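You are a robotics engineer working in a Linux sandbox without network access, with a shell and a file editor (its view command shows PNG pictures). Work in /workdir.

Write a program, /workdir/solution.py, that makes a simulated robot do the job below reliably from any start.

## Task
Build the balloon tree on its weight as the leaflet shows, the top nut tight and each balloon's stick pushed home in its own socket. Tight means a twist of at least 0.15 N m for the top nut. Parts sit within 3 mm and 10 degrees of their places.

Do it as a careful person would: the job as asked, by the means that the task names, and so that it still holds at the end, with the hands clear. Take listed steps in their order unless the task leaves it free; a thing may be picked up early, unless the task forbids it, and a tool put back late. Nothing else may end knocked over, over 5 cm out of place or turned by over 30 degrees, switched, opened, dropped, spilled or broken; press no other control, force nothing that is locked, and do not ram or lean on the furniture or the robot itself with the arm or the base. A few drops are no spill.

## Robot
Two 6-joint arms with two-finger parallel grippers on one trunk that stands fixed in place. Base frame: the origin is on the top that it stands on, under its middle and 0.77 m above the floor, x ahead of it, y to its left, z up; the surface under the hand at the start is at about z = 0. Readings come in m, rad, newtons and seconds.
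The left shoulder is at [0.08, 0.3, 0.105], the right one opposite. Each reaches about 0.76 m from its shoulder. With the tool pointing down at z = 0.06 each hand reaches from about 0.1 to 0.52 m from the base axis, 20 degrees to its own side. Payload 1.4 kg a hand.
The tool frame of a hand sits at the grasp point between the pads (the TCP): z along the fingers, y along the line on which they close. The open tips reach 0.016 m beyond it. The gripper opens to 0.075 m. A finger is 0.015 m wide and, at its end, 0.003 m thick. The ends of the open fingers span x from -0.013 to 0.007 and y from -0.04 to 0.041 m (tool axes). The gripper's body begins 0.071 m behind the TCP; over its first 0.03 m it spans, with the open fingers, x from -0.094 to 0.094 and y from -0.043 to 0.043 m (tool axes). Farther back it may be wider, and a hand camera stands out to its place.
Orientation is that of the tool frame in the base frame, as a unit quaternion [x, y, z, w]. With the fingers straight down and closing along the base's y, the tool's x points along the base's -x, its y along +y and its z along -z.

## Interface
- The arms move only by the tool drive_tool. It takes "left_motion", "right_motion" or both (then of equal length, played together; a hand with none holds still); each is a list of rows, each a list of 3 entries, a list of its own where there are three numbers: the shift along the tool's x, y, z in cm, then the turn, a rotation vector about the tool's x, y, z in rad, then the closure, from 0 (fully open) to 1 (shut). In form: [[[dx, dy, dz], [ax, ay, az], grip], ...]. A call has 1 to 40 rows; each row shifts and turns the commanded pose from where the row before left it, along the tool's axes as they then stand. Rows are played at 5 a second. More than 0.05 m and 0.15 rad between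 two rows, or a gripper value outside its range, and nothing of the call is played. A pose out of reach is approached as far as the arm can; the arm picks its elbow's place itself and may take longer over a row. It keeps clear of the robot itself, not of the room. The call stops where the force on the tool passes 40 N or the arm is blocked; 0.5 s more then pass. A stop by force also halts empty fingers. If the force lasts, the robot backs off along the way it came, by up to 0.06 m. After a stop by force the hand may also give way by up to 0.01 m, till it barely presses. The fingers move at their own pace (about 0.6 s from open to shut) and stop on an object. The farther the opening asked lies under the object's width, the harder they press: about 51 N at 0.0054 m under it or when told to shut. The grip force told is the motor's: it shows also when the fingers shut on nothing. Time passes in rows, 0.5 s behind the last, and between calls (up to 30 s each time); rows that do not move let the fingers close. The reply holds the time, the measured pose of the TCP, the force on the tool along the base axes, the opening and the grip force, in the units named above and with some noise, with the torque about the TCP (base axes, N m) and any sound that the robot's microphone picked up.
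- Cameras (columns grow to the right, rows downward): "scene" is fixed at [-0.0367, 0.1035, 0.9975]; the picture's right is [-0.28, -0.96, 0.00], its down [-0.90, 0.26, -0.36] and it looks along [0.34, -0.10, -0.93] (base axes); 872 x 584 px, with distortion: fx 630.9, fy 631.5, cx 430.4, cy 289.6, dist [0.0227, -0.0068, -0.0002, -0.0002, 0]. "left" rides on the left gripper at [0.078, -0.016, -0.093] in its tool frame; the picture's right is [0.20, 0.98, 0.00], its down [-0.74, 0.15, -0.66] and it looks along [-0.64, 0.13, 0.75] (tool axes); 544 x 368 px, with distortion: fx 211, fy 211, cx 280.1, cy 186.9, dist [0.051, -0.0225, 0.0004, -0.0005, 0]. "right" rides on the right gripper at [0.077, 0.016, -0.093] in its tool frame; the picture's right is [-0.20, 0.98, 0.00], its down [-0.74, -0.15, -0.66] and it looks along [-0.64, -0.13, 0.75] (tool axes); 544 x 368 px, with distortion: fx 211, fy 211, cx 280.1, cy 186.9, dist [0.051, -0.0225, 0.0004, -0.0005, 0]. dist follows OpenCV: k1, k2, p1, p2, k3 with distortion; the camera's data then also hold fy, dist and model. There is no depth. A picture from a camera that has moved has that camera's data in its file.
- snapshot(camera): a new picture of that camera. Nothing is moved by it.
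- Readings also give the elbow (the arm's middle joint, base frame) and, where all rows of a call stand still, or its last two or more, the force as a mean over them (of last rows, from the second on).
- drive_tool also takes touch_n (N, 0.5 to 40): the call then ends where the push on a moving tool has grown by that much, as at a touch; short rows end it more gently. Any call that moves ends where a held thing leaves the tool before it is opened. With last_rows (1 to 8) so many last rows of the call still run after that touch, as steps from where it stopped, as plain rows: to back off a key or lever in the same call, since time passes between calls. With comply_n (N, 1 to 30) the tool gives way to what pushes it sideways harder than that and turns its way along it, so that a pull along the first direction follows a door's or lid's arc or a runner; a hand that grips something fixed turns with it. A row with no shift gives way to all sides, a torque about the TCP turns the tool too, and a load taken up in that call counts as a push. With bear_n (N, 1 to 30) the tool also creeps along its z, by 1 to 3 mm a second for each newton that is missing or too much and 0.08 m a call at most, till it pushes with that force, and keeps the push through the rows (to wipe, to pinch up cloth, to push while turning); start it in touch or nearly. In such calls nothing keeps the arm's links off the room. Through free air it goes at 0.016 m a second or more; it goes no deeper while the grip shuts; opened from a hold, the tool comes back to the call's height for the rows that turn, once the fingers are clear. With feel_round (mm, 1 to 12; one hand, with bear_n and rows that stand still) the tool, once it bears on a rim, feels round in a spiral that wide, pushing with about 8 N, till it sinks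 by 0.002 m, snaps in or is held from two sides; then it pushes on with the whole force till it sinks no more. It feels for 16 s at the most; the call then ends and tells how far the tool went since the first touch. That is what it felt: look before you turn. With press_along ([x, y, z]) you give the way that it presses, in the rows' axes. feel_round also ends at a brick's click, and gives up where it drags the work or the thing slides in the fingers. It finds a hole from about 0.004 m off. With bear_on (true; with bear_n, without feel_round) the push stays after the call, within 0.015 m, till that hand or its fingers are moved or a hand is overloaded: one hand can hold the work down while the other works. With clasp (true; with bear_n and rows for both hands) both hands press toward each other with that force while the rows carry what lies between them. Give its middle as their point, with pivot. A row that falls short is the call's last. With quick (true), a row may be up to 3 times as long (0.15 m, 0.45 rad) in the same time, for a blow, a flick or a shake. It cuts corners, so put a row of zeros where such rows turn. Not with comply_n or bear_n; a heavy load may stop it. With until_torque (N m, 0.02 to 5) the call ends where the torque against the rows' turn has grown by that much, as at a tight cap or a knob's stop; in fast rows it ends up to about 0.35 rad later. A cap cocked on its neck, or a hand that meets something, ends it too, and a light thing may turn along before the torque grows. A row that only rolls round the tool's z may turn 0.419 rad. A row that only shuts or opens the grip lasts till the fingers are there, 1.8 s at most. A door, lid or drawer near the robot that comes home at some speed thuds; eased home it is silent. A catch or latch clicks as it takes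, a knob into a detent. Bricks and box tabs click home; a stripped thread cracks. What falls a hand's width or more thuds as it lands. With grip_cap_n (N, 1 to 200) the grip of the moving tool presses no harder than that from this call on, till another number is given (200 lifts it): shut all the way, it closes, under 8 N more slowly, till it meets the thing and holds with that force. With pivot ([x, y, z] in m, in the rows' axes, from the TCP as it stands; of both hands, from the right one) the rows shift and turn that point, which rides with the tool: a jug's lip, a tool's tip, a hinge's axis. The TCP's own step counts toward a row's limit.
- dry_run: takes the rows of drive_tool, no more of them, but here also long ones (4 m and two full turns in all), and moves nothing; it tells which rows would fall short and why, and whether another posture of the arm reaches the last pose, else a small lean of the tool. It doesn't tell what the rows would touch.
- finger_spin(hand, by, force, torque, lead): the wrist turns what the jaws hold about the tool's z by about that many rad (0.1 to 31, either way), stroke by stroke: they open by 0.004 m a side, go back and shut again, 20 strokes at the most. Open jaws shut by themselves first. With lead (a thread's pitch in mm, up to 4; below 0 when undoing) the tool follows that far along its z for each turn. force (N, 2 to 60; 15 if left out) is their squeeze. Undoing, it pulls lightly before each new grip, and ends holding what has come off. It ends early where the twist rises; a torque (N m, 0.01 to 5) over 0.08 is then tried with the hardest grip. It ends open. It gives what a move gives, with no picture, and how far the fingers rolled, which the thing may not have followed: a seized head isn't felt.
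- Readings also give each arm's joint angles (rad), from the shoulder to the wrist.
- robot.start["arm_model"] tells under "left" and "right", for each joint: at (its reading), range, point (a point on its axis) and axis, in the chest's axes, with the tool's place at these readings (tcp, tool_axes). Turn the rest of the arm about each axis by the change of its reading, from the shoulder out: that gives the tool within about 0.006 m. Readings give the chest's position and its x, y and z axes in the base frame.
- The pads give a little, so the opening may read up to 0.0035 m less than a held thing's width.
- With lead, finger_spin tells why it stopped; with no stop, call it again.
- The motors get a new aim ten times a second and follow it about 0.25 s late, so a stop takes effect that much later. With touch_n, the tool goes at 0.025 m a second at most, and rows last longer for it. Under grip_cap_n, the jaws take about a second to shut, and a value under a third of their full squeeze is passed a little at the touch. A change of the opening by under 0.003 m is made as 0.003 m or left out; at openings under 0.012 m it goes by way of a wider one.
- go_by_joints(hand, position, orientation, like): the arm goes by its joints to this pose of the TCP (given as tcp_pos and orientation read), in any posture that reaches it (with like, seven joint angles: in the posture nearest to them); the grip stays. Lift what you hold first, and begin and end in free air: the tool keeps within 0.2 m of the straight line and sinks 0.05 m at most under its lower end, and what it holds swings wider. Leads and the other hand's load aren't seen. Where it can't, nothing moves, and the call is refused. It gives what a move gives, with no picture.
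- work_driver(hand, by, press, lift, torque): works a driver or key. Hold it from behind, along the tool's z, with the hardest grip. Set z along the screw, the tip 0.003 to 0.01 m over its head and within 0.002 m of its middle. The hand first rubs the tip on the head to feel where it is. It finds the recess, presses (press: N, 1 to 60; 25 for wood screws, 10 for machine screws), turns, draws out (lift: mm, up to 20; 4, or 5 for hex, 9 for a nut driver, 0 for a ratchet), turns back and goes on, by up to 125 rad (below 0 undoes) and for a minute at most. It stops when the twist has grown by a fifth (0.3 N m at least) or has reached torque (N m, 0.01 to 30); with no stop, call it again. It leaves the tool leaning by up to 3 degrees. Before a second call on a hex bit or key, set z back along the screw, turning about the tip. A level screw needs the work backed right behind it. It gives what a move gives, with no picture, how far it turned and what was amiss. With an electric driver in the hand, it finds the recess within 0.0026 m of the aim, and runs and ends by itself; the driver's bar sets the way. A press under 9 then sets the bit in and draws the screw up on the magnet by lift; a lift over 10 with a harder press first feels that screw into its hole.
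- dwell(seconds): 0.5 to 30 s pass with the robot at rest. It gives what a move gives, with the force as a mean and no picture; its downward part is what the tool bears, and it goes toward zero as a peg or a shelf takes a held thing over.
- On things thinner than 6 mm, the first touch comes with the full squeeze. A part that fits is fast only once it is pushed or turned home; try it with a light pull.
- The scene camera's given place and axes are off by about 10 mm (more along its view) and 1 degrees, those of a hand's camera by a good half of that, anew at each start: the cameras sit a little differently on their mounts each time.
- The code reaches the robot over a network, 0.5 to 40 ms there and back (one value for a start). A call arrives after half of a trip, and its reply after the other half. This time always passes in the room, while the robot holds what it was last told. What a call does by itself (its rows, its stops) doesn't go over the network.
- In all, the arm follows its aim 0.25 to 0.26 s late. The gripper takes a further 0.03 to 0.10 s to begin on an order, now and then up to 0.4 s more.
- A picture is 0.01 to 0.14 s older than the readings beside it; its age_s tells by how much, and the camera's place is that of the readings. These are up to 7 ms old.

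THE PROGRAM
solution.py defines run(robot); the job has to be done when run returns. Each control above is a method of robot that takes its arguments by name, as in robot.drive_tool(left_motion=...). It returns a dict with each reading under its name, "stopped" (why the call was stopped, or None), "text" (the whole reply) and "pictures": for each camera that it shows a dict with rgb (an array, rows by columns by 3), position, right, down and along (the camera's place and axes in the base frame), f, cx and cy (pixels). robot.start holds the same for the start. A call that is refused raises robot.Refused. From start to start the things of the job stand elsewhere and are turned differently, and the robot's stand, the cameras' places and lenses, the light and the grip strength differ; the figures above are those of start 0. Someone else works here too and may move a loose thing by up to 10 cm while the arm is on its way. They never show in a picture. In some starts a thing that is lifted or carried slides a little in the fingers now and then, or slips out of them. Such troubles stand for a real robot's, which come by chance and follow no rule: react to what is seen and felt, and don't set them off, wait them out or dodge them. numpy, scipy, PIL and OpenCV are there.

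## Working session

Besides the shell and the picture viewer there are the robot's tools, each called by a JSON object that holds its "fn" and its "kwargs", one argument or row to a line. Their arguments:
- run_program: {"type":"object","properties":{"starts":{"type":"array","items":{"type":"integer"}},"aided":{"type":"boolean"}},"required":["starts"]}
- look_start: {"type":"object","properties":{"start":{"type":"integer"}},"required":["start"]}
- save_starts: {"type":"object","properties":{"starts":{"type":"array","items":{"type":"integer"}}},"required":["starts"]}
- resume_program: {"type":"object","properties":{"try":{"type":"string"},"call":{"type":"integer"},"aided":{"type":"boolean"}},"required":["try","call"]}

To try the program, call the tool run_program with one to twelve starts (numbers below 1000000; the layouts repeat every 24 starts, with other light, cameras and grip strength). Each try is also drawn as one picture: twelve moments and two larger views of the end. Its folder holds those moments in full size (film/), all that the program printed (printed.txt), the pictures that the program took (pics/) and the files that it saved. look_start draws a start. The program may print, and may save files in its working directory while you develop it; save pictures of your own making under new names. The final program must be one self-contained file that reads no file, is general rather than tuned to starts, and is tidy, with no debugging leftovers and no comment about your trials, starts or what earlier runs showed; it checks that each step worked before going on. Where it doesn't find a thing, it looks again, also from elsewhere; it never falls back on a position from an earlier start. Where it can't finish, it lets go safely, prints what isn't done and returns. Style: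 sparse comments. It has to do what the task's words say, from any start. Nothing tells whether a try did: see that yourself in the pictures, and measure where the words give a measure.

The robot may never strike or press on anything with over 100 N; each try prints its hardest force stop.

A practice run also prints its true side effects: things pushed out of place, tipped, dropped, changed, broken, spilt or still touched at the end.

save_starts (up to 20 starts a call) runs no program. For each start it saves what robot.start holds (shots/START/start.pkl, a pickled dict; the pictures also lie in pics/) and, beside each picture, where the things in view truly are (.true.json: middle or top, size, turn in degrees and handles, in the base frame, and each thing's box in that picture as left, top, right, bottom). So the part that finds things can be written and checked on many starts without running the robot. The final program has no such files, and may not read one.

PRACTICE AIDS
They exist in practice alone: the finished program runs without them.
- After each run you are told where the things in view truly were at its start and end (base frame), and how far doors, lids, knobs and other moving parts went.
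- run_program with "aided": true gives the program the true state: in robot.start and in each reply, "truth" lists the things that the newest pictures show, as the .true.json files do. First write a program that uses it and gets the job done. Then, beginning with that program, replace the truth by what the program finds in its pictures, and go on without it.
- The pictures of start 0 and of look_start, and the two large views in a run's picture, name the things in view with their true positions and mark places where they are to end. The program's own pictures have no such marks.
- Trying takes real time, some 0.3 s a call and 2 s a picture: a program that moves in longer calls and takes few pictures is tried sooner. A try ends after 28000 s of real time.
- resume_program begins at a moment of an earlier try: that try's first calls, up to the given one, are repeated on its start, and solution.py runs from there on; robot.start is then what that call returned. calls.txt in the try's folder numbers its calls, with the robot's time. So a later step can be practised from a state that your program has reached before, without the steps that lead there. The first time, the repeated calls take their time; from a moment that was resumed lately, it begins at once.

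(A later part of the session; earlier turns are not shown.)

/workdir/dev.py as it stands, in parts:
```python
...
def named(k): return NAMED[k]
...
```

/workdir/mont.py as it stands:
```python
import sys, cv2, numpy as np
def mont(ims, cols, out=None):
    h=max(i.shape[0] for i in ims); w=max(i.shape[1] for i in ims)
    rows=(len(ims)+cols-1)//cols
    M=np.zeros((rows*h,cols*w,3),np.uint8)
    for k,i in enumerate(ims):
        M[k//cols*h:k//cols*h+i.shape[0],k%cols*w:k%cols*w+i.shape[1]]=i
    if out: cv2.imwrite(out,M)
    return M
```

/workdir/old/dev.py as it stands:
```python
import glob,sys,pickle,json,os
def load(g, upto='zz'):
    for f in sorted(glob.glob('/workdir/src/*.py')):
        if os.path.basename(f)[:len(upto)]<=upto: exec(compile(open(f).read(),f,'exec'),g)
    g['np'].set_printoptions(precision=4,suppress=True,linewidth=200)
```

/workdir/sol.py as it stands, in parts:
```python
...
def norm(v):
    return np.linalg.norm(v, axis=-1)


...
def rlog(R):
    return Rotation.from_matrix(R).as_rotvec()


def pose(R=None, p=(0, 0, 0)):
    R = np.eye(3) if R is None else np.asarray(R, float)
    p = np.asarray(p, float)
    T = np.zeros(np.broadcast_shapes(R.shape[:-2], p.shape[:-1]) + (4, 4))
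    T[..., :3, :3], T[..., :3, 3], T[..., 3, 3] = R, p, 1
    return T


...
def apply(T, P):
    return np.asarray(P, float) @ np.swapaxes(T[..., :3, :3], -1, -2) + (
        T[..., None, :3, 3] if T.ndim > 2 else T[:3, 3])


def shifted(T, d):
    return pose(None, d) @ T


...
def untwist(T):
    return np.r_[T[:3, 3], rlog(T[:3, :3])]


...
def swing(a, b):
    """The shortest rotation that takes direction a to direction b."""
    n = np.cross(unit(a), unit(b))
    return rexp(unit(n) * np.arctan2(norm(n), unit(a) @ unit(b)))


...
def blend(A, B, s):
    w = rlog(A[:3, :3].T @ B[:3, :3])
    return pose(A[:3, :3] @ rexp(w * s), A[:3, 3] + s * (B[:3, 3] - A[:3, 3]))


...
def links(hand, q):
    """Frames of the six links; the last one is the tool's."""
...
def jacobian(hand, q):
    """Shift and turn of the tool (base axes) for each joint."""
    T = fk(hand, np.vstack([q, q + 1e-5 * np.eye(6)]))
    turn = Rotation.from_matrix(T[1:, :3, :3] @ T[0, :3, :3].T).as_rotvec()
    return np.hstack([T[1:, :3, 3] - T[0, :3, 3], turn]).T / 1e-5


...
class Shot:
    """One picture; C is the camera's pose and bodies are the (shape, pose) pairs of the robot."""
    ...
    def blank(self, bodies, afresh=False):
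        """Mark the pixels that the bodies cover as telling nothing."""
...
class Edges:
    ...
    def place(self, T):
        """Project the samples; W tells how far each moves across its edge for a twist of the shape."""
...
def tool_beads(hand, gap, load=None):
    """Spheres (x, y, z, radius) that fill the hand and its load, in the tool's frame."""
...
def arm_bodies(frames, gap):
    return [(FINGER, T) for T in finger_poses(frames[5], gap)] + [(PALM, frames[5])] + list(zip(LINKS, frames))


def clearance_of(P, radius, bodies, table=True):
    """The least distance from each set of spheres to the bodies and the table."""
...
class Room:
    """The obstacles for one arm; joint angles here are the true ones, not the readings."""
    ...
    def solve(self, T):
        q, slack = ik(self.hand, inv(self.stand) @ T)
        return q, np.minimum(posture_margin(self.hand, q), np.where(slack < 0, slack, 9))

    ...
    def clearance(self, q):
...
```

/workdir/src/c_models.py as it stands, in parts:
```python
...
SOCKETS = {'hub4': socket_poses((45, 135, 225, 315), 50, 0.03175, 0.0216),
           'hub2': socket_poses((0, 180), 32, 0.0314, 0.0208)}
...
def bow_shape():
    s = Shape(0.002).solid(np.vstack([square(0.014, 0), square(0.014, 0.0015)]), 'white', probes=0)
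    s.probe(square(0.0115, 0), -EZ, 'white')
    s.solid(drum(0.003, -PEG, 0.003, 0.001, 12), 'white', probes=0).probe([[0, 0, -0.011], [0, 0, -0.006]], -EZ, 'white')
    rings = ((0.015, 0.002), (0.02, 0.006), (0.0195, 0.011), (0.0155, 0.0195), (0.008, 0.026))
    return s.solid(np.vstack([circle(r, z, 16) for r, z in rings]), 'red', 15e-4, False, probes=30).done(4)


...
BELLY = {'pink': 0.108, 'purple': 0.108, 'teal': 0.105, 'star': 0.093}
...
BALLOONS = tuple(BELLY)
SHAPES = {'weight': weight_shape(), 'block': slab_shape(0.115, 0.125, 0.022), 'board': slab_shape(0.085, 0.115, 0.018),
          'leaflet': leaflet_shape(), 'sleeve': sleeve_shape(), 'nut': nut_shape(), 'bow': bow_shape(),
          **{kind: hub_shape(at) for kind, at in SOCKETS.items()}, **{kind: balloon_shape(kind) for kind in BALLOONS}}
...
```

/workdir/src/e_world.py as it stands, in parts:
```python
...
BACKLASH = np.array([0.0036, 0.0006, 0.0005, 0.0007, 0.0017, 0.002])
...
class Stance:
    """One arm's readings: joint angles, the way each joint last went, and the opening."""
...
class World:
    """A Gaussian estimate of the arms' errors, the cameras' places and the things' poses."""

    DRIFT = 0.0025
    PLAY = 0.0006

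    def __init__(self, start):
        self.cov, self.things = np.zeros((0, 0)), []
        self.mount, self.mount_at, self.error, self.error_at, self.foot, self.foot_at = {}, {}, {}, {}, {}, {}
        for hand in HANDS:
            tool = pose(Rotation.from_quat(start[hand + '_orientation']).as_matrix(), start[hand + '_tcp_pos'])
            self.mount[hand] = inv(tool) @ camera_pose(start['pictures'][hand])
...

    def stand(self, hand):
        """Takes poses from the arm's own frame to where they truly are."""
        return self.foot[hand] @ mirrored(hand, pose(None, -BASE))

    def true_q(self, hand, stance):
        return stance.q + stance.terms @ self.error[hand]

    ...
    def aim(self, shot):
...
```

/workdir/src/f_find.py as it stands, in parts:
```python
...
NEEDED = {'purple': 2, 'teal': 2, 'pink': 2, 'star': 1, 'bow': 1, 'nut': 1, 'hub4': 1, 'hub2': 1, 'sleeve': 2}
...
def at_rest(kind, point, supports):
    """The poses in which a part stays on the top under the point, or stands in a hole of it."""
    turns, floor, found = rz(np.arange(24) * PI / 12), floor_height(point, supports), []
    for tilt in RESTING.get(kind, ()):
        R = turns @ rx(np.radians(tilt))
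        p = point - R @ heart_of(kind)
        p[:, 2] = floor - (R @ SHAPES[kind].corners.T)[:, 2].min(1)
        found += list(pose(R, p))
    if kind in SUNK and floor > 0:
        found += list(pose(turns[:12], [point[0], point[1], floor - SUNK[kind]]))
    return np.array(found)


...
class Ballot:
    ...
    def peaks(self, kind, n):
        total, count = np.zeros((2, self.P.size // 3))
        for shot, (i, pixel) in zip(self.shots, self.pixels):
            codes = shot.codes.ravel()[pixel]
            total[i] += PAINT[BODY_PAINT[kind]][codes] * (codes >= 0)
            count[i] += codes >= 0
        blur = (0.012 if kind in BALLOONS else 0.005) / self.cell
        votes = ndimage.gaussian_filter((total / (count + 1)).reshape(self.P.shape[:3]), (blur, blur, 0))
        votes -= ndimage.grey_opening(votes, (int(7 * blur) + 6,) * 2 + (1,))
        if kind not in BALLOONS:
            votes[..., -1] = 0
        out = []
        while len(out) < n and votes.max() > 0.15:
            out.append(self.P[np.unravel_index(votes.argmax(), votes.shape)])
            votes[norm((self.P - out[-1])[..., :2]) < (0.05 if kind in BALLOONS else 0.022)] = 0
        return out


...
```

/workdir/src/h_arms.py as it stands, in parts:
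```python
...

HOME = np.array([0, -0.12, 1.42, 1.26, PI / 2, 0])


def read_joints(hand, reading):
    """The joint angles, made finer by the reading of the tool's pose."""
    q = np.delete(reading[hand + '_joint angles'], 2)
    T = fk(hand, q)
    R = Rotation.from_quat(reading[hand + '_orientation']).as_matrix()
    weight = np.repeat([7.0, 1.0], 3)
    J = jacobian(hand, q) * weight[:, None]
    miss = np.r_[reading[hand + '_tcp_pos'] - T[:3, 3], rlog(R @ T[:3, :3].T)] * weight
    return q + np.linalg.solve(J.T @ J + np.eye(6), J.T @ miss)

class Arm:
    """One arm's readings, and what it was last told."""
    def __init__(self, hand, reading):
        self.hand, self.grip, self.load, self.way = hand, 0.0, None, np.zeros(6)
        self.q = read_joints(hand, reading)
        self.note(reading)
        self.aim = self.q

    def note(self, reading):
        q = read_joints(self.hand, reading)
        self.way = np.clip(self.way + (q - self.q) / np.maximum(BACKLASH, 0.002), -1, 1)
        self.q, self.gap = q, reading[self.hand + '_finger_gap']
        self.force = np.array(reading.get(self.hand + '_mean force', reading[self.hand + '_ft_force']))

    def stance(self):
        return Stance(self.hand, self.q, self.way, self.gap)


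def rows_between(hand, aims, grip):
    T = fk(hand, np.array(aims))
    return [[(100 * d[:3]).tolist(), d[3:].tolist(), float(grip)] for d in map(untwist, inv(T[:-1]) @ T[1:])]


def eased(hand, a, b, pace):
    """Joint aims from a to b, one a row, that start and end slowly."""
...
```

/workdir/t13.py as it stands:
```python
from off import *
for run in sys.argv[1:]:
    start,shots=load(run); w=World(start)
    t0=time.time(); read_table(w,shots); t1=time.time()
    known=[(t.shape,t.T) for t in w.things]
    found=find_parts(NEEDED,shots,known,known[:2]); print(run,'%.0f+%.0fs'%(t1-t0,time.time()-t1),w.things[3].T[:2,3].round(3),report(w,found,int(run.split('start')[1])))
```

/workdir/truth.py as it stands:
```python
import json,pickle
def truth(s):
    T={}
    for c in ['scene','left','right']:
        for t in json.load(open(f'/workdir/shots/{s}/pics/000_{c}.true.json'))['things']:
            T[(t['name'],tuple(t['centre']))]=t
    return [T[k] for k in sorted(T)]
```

View /workdir/v/a.png

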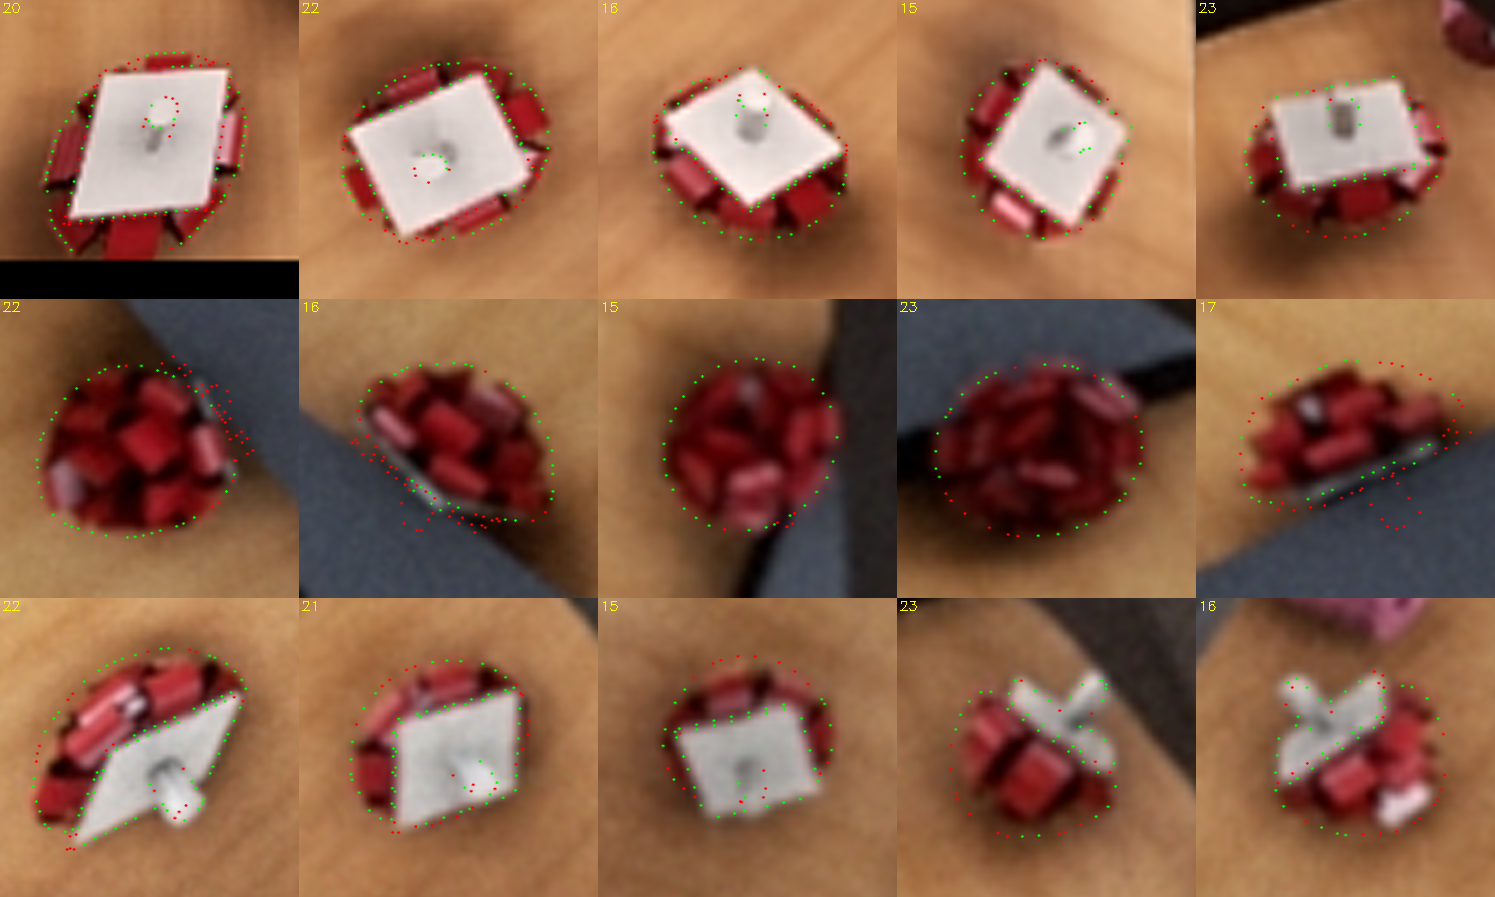

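```bash
cd /workdir; python - <<'E'
s=open('src/f_find.py').read()
s=s.replace("        votes -= ndimage.grey_opening(votes, (int(7 * blur) + 6,) * 2 + (1,))\n","        wide = int(9 * blur) + 7\n        votes -= np.maximum(ndimage.grey_opening(votes, (wide, 1, 1)), ndimage.grey_opening(votes, (1, wide, 1)))\n")
s=s.replace("        R = turns @ rx(np.radians(tilt))\n","        R = np.concatenate([turns @ rx(np.radians(tilt)) @ rz(spin) for spin in ((0, PI / 4) if kind == 'bow' else (0,))])\n")
open('src/f_find.py','w').write(s)
s=open('src/c_models.py').read()
s=s.replace("rings = ((0.015, 0.002), (0.02, 0.006), (0.0195, 0.011), (0.0155, 0.0195), (0.008, 0.026))","rings = ((0.015, 0.002), (0.02, 0.005), (0.019, 0.01), (0.0145, 0.019), (0.0065, 0.026))")
open('src/c_models.py','w').write(s)
s=open('src/e_world.py').read()
s=s.replace('''    def stand(self, hand):''','''    def reset(self, thing, parent, T, cov):
        """Forget what was known of the thing's pose."""
        thing.parent, thing.T = parent, T
        self.cov[thing.at, :] = self.cov[:, thing.at] = 0
        self.cov[thing.at, thing.at] = cov

    def loosen(self, thing, cov):
        self.cov[thing.at, thing.at] += cov

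    def wander(self, hand, distance):
        """The part of an arm's error that no model catches changes as the posture does."""
        keep, at = np.exp(-distance ** 2), np.arange(6, 12) + self.error_at[hand].start
        self.error[hand][6:12] *= keep
        self.cov[at] *= keep
        self.cov[:, at] *= keep
        self.cov[at, at] += self.DRIFT ** 2 * (1 - keep ** 2)

    def stand(self, hand):''').replace("DRIFT = 0.0025","DRIFT = 0.001")
open('src/e_world.py','w').write(s)
s=open('src/h_arms.py').read()
s=s.replace("HOME = np.array([0, -0.12, 1.42, 1.26, PI / 2, 0])\n",'''HOME = np.array([0, -0.12, 1.42, 1.26, PI / 2, 0])
PARK = np.array([-0.8, -0.37, 1.62, 1.26, PI / 2, 0])
LAG = np.array([0.007, 0.011, 0.017, 0.015, 0.016, 0.014])
JERK = np.array([0.004, 0.0025, 0.003, 0.0025, 0.0025, 0.003])
STIFFNESS = np.array([80, 80, 80, 10, 10, 10])
WIDE = 0.075
OTHER = {'left': 'right', 'right': 'left'}


class Setback(Exception):
    """A step didn't go as planned."""
''')
s=s.replace("self.hand, self.grip, self.load, self.way = hand, 0.0, None, np.zeros(6)","self.hand, self.grip, self.way = hand, 0.0, np.zeros(6)")
s+='''

class Rig:
    """The robot, with the estimate of where it and the things truly are."""

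    def __init__(self, robot):
        self.robot, self.world, self.gains = robot, World(robot.start), {}
        self.arms = {hand: Arm(hand, robot.start) for hand in HANDS}
        self.unknown = []

    def call(self, name, **arguments):
        reading = getattr(self.robot, name)(**arguments)
        for arm in self.arms.values():
            before = arm.q
            arm.note(reading)
            self.world.wander(arm.hand, norm(arm.q - before))
        return reading

    def stances(self):
        return {hand: arm.stance() for hand, arm in self.arms.items()}

    def posture(self, hand):
        return self.world.true_q(hand, self.arms[hand].stance())

    def tool(self, hand):
        return self.world.stand(hand) @ fk(hand, self.posture(hand))

    def where(self, thing):
        if thing.parent is None:
            return thing.T
        return (self.where(thing.parent) if isinstance(thing.parent, Thing) else self.tool(thing.parent)) @ thing.T

    def held(self, hand):
        return next((thing for thing in self.world.things if thing.parent == hand), None)

    def bodies(self, but=()):
        """Shapes and poses of all things and both arms, except the ones named."""
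        out = [(thing.shape, self.where(thing)) for thing in self.world.things if thing not in but and thing.parent not in but]
        for hand in HANDS:
            if hand not in but:
                out += arm_bodies(self.world.stand(hand) @ links(hand, self.posture(hand)), self.arms[hand].gap)
        return out + self.unknown

    def room(self, hand, but=(), gap=None, laden=True):
        load = self.held(hand) if laden else None
        return Room(hand, self.world.stand(hand), self.bodies((hand, *but)), self.arms[hand].gap if gap is None else gap,
                    load and (load.shape, load.T))

    def snap(self, camera):
        shot = Shot(camera, self.robot.snapshot(camera=camera)['pictures'][camera], self.stances())
        shot.gain = self.gains.get(camera, shot.gain)
        self.world.aim(shot)
        shot.blank([], afresh=True)
        return shot

    def play(self, hand, aims, **options):
        """Send the joints these aims, one a row."""
        arm = self.arms[hand]
        for first in range(0, len(aims), 40):
            part = list(aims[first:first + 40])
            reading = self.call('drive_tool', **{hand + '_motion': rows_between(hand, [arm.aim] + part, arm.grip)}, **options)
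            arm.aim = arm.q if reading['stopped'] else part[-1]
            if reading['stopped']:
                break
        return reading

    def follow(self, hand, path, **options):
        """Go through true joint angles, one a row, with each aim ahead by what friction holds the joint back."""
        arm, path = self.arms[hand], np.array(path)
        way, slack, aims = np.zeros(6), arm.way, []
        for q, step in zip(path, np.diff(path, axis=0, prepend=[self.posture(hand)])):
            way, slack = np.clip(way + step / 0.0015, -1, 1), np.clip(slack + step / 0.001, -1, 1)
            aims.append(q - Stance(hand, q, slack, 0).terms @ self.world.error[hand] + LAG * way)
        if np.abs(aims[0] - arm.aim).max() > 0.04:
            aims.insert(0, (aims[0] + arm.aim) / 2)
        reading = self.play(hand, aims, **options)
        if not reading['stopped']:
            arm.way = np.where(np.ptp(path, axis=0) > 0.02, slack, arm.way)
        return reading

    def travel(self, hand, goal, but=(), pace=1.0):
        """Go to a posture by a free way; the other arm makes room if it has to."""
        for margin in (0.02, 0.012, 0.02, 0.008):
            room = self.room(hand, but)
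            alone = self.room(hand, (OTHER[hand], *but)).clearance(goal)[0]
            route = room.clearance(goal)[0] > min(alone, 0.012) - 0.001 and room.route(self.posture(hand), goal, margin)
            if route:
                break
            if margin < 0.02 and not self.held(OTHER[hand]) and norm(self.arms[OTHER[hand]].q - PARK) > 0.2:
                self.travel(OTHER[hand], PARK)
        else:
            raise Setback('no free way for the %s arm' % hand)
        path = [q for a, b in zip(route, route[1:]) for q in eased(hand, a, b, pace) + [b]]
        if self.follow(hand, path)['stopped'] or np.abs(self.posture(hand) - goal).max() > 0.06:
            raise Setback('the %s arm was held up' % hand)

    def glide(self, hand, goal, step=0.008, **options):
        """Take the tool straight to a pose."""
        start = self.tool(hand)
        change = untwist(inv(start) @ goal)
        n = int(max(norm(change[:3]) / step, norm(change[3:]) / (8 * step))) + 1
        path, margin = self.room(hand).solve(np.array([blend(start, goal, k / n) for k in range(1, n + 1)]))
        if margin.min() < -0.05:
            raise Setback('the %s arm cannot reach there' % hand)
        return self.follow(hand, path, **options)

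    def servo(self, hand, goal, point=np.zeros(3), axis=EZ, within=0.0006, lever=0.02, tries=5):
        """Bring a point of the tool to where the goal has it. Joints move in jerks, so only those that help are moved."""
        arm = self.arms[hand]
        weigh = np.zeros((6, 6))
        weigh[:3, :3], weigh[3:, 3:] = np.eye(3) - 0.65 * np.outer(axis, axis), lever * np.eye(3)
        choices = np.array(np.unravel_index(np.arange(1, 64), [2] * 6)).T
        for attempt in range(tries + 1):
            T = self.tool(hand)
            miss = weigh @ np.r_[apply(goal, point) - apply(T, point), rlog(goal[:3, :3] @ T[:3, :3].T)]
            if norm(miss) < within or attempt == tries:
                return norm(miss)
            J = jacobian(hand, self.posture(hand))
            J[:3] += np.cross(J[3:].T, T[:3, :3] @ point).T
            J = weigh @ J
            steps = [np.linalg.solve((J * used).T @ (J * used) + 1e-5 * np.eye(6), (J * used).T @ miss) for used in choices]
            step = min(steps, key=lambda s: norm(miss - J @ s) ** 2 + np.sum(
                (norm(J.T) * JERK * (s != 0) * np.where(s * arm.way < 0, 1.4, 1)) ** 2))
            way, lag = np.sign(step), arm.aim - arm.q
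            ahead = np.where(way * lag > 0.5 * LAG, lag, 0.85 * LAG * way)
            self.play(hand, [arm.q + np.where(way, step + BACKLASH * (way - arm.way) + ahead, np.clip(lag, -0.6 * LAG, 0.6 * LAG))])

    def set_gap(self, hand, gap, **options):
        arm = self.arms[hand]
        arm.grip = float(np.clip(1 - gap / WIDE, 0, 1))
        self.play(hand, [arm.aim], **options)
        return arm.gap
'''
open('src/h_arms.py','w').write(s)
E
cat > src/i_plan.py <<'E'


# ---------------------------------------------------------------- choosing grasps

def symmetries(kind):
    n = SHAPES[kind].fold or 24
    turns = pose(rz(np.arange(n) * 2 * PI / n))
    return np.concatenate([turns, turns @ pose(rx(PI))]) if kind == 'sleeve' else turns


class Grasp:
    """G is the tool's pose in the thing's frame; the pads meet the thing at the origin of its frame 'spot'."""

    def __init__(self, name, spot, width, merit, G):
        self.name, self.spot, self.width, self.merit, self.G = name, spot, width, merit, G
        self.opening = min(width + 0.016, WIDE)

    def turned(self, S):
        return Grasp(self.name, S @ self.spot, self.width, self.merit, S @ self.G)


def pinches(name, width, merit, heights, azimuths=(0,), depths=(0.002, 0.009), at=np.eye(4)):
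    """Grasps across the z axis of a frame, from all sides."""
    return [Grasp(name, spot, width, merit - 12 * depth, spot @ pose(ry(PI + pitch)) @ pose(None, [0.002, 0, -depth]))
            for z in heights for azimuth in azimuths for spot in [at @ pose(rz(azimuth), [0, 0, z])]
            for pitch in np.arange(-15, 15) * PI / 15 for depth in depths]


def grasps(kind):
    shape = SHAPES[kind]
    if hasattr(shape, 'grasps'):
        return shape.grasps
    if kind in BALLOONS:
        found = pinches('body', 0.032, 0.3, [BELLY[kind] - 0.002], depths=(0.003,))
        found += pinches('stick', 0.006, 0, (0.032, 0.041), np.arange(8) * PI / 8, (0.005, 0.0115))
    elif kind in SOCKETS:
        found = pinches('socket', 0.0142, 0, [-0.0075], (0, PI), (0.004, 0.009), SOCKETS[kind][0])
        found += pinches('body', 0.028, 0.2, [0.01]) if kind == 'hub2' else []
    elif kind == 'bow':
        found = pinches('dome', 0.039, 0, [0.008], np.arange(4) * PI / 8, (0.004, 0.01))
        found += pinches('peg', 0.006, -0.2, [-0.0075], np.arange(4) * PI / 8, (0.0105,))
    elif kind == 'weight':
        found = pinches('rod', 0.0098, 0, (0.07, 0.085, 0.1), np.arange(4) * PI / 2, (-0.003,))
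    else:
        width, heights = (0.022, (-0.004, 0, 0.004)) if kind == 'sleeve' else (0.0254, (-0.009, 0, 0.009))
        found = pinches('body', width, 0, heights)
        for grasp in found:
            grasp.merit -= 12 * abs(grasp.spot[2, 3])
    fits = np.ones(len(found), bool)
    for closed, back, need in ((True, 0, -0.0015), (False, 0, 0.002), (False, 0.012, 0.002), (False, 0.03, 0.002)):
        B = np.array([tool_beads('left', g.width if closed else g.opening) for g in found])
        P = apply(np.array([g.G for g in found]) @ pose(None, [0, 0, -back]), B[..., :3])
        fits &= clearance_of(P, B[..., 3], [(shape, np.eye(4))], False) > need
    shape.grasps = [grasp for grasp, ok in zip(found, fits) if ok]
    return shape.grasps


def backed(T, distance):
    return T @ pose(None, [0, 0, -distance])


def ease_of(room, stages):
    """How comfortable runs of tool poses are; stages holds (poses, opening, clearance needed). Negative: not feasible."""
    solved = [room.solve(Ts) for Ts, _, _ in stages]
    margin = np.min([m for _, m in solved], 0)
    steady = np.max([np.abs(q - solved[0][0]).max(-1) for q, _ in solved], 0) < 1.1
    ease = np.where((margin > 0.07) & steady, np.minimum(margin, 0.35), -1)
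    for (q, _), (_, gap, need) in zip(solved, stages):
        i = np.flatnonzero(ease >= 0)
        room.beads = tool_beads(room.hand, gap)
        spare = room.clearance(q[i]) - need
        ease[i] = np.where(spare > 0, ease[i] + 30 * np.minimum(spare, 0.009) / len(stages), -1)
    return ease


def rated(candidates, rate):
    """(ease, grasp) for the feasible ones, best first; grasps of one width are rated together."""
    out = []
    for width in {grasp.width for grasp in candidates}:
        group = [grasp for grasp in candidates if grasp.width == width]
        out += [(ease + g.merit, g) for ease, g in zip(rate(np.array([g.G for g in group]), group[0]), group) if ease >= 0]
    return sorted(out, key=lambda option: -option[0])


APPROACH, LIFT = 0.045, 0.035


def taking_ease(room, T, G, grasp):
    tools = T @ G
    return ease_of(room, [(tools, grasp.opening, 0.0015), (backed(tools, APPROACH / 2), grasp.opening, 0.004),
                          (backed(tools, APPROACH), grasp.opening, 0.006), (shifted(tools, LIFT * EZ), grasp.width, 0.003)])


class Place:
    """Where a part belongs in the weight's frame, and how far above that (along its z) it starts to go in."""

    def __init__(self, name, kind, T, depth, push):
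        self.name, self.kind, self.T, self.depth, self.push = name, kind, T, depth, push


def raised(T, distance):
    return T @ pose(None, [0, 0, distance])


def putting_ease(room, place, T, G, grasp):
    tools, free = T @ G, grasp.width + 0.008
    ease = ease_of(room, [(tools, free, 0.002), (raised(T, place.depth / 2) @ G, grasp.width, 0.003),
                          (raised(T, place.depth + 0.012) @ G, grasp.width, 0.006), (backed(tools, 0.03), free, 0.003)])
    return ease
E
python t13.py 010_start{1,2} | cut -c1-60,230-330; python - <<'E'
from off import *
for k in list(NEEDED)+['weight']:
    t=time.time(); g=grasps(k); print(k,{n:sum(x.name==n for x in g) for n in {x.name for x in g}},'%.1fs'%(time.time()-t))
E
```

```text
010_start1 4+4s [ 0.65  -0.006] gauge -0.0° res 0.4 wyaw -0 9/90 hub4 1.68 1mm 0/0 hub2 1.71 1mm 4/4 sleeve 1.39 0mm 0/0 sleeve 1.26 0mm 0/0
010_start2 4+5s [ 0.673 -0.057] gauge -0.0° res 0.2 wyaw 0 |0 hub4 1.69 0mm 0/0 hub2 1.64 0mm 0/0 sleeve 1.17 0mm 1/0 sleeve 1.09 0mm 1/0
purple {'stick': 674, 'body': 24} 0.3s
teal {'stick': 646, 'body': 24} 0.3s
pink {'stick': 674, 'body': 24} 0.3s
star {'stick': 573, 'body': 25} 0.4s
bow {'peg': 4, 'dome': 240} 0.1s
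nut {'body': 180} 0.0s
hub4 {'socket': 74} 0.1s
hub2 {'body': 60, 'socket': 78} 0.1s
sleeve {'body': 180} 0.0s
weight {'rod': 162} 0.1s
```

```bash
cd /workdir; cat >> src/i_plan.py <<'E'


def leaflet_steps():
    """The places in the order of the leaflet; the weight's front is its -y side."""
    low, high, plug = DECK + SLEEVE, DECK + 2 * SLEEVE + HUB, 0.016

    def at(z):
        return pose(None, [0, 0, z])

    def balloon(name, kind, mouth):
        return Place(name, kind, raised(pose(swing(EZ, mouth[:3, 2]), mouth[:3, 3]), -plug), plug, 20)

    four, two = at(low) @ np.array(SOCKETS['hub4']), at(high) @ np.array(SOCKETS['hub2'])
    return [Place('lower sleeve', 'sleeve', at(DECK + SLEEVE / 2), ROD_TOP - DECK, 0),
            Place('bow', 'bow', pose(None, BOW_HOLE), PEG, 15),
            Place('four-socket hub', 'hub4', at(low), ROD_TOP - low, 0),
            Place('upper sleeve', 'sleeve', at(low + HUB + SLEEVE / 2), ROD_TOP - low - HUB, 0),
            Place('two-socket hub', 'hub2', at(high), ROD_TOP - high, 0),
            Place('top nut', 'nut', at(high + HUB + NUT / 2), ROD_TOP - high - HUB, 0),
            balloon('star', 'star', at(high + HUB + NUT)),
            balloon('right purple heart', 'purple', two[0]), balloon('left purple heart', 'purple', two[1]),
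            balloon('right teal balloon', 'teal', four[0]), balloon('left teal balloon', 'teal', four[1]),
            balloon('left pink heart', 'pink', four[2]), balloon('right pink heart', 'pink', four[3])]


PLACES = leaflet_steps()
E
cat > t25.py <<'E'
from off import *
start,shots=load('010_start2'); w=World(start)
base=[(SHAPES['leaflet'],pose(rz(-PI/2),[.62,-.08,0])),(SHAPES['block'],pose(rz(-PI/2),[.31,.246,0])),(SHAPES['board'],pose(rz(-PI/2),[.305,-.218,0]))]
def desc(g):
    z=(inv(g.spot)@g.G)[:3,2]; return '%s%d'%(g.name[:2],np.degrees(np.arctan2(z[0],-z[2])))
for x,y,yaw in eval(sys.argv[1]):
    W=pose(rz(np.radians(yaw)),[x,y,0]); B=base+[(SHAPES['weight'],W)]; print(x,y,yaw)
    for p in PLACES:
        out=''
        for h in HANDS:
            room=Room(h,w.stand(h),B,.03); T=W@p.T
            R=rated([g.turned(S) for g in grasps(p.kind) for S in symmetries(p.kind)[:24]],lambda G,g:putting_ease(room,p,T,G,g))
            seen={}
            for e,g in R: seen.setdefault(g.name,[]).append((e,abs(int(desc(g)[2:]))))
            out+=' | '+h[0]+' '+' '.join('%s %.2f a%d-%d'%(n[:3],v[0][0],min(a for _,a in v),max(a for _,a in v)) for n,v in seen.items())
        print('  ',p.name[:12],out); B=B+[(SHAPES[p.kind],T)]
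E
time python t25.py "[(.3,0,-90),(.3,0,-135),(.3,0,180)]"
```

```text
0.3 0 -90
   lower sleeve  | l bod 0.40 a24-59 | r bod 0.40 a24-59
   bow  | l dom 0.41 a0-35 | r dom 0.41 a0-36
   four-socket   | l soc 0.56 a0-96 | r soc 0.56 a0-96
   upper sleeve  | l bod 0.38 a11-72 | r bod 0.38 a11-72
   two-socket h  | l bod 0.71 a11-72 soc 0.57 a0-84 | r bod 0.71 a11-72 soc 0.57 a0-84
   top nut  | l bod 0.52 a11-72 | r bod 0.52 a11-72
   star  | l bod 0.88 a36-84 sti 0.44 a35-84 | r bod 0.88 a36-84 sti 0.44 a35-84
   right purple  | l sti 0.55 a59-96 | r bod 0.88 a0-36 sti 0.56 a35-84
   left purple   | l bod 0.88 a0-36 sti 0.56 a35-84 | r sti 0.55 a59-96
   right teal b  | l bod 0.80 a84-84 sti 0.36 a84-84 | r 
   left teal ba  | l  | r 
   left pink he  | l bod 0.88 a0-35 sti 0.47 a47-47 | r bod 0.88 a36-108 sti 0.40 a72-84
   right pink h  | l bod 0.88 a36-48 | r bod 0.88 a0-35
0.3 0 -135
   lower sleeve  | l bod 0.37 a24-48 | r bod 0.37 a24-48
   bow  | l dom 0.39 a35-35 | r dom 0.37 a0-35
   four-socket   | l soc 0.56 a0-96 | r soc 0.56 a0-96
   upper sleeve  | l bod 0.38 a11-72 | r bod 0.38 a11-72
   two-socket h  | l  | r bod 0.71 a11-59 soc 0.57 a0-84
   top nut  | l bod 0.49 a11-72 | r bod 0.49 a11-72
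   star  | l sti 0.44 a59-72 | r bod 0.88 a36-84 sti 0.51 a47-72
   right purple  | l sti 0.43 a59-72 | r bod 0.88 a0-36 sti 0.56 a24-59
   left purple   | l sti 0.28 a59-72 | r 
   right teal b  | l  | r bod 0.88 a0-24
   left teal ba  | l  | r bod 0.88 a59-72
   left pink he  | l bod 0.88 a0-72 sti 0.45 a47-72 | r bod 0.88 a72-108 sti 0.50 a72-96
   right pink h  | l bod 0.88 a24-48 | r 
0.3 0 180
   lower sleeve  | l bod 0.40 a24-59 | r bod 0.40 a24-59
   bow  | l dom 0.41 a0-36 | r dom 0.36 a35-35
   four-socket   | l soc 0.56 a0-96 | r soc 0.56 a0-96
   upper sleeve  | l bod 0.38 a11-72 | r bod 0.38 a11-72
   two-socket h  | l bod 0.71 a11-72 soc 0.57 a0-84 | r bod 0.71 a11-72 soc 0.57 a0-84
   top nut  | l bod 0.52 a11-72 | r bod 0.52 a11-72
   star  | l bod 0.88 a47-72 sti 0.51 a47-84 | r bod 0.88 a47-72 sti 0.51 a47-84
   right purple  | l bod 0.60 a11-11 sti 0.51 a47-84 | r bod 0.60 a11-11 sti 0.51 a47-84
   left purple   | l sti 0.50 a59-84 | r sti 0.50 a59-84
   right teal b  | l  | r bod 0.88 a0-47 sti 0.53 a47-59
   left teal ba  | l  | r bod 0.88 a24-72
   left pink he  | l bod 0.88 a24-84 sti 0.26 a84-84 | r bod 0.86 a96-108 sti 0.31 a84-84
   right pink h  | l bod 0.88 a0-47 | r 
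real	0m4.188s
user	0m6.928s
sys	0m0.064s
```

```bash
cd /workdir && ls && wc -l src/*.py
```

```text
__pycache__
cams.pkl
colours.pkl
dev.py
dim.json
exp0.py
exp1.py
exp2.py
mont.py
off.py
old
pics
runs
shots
sol.py
solution.py
src
start0
t13.py
t15.py
t20.py
t21.py
t22.py
t23.py
t24.py
t25.py
truth.py
v
  176 src/a_geom.py
   43 src/b0_paint.py
  140 src/b1_shape.py
  153 src/c_models.py
  162 src/d_sight.py
  200 src/e_world.py
  276 src/f_find.py
  145 src/g_room.py
  192 src/h_arms.py
  135 src/i_plan.py
 1622 total
```

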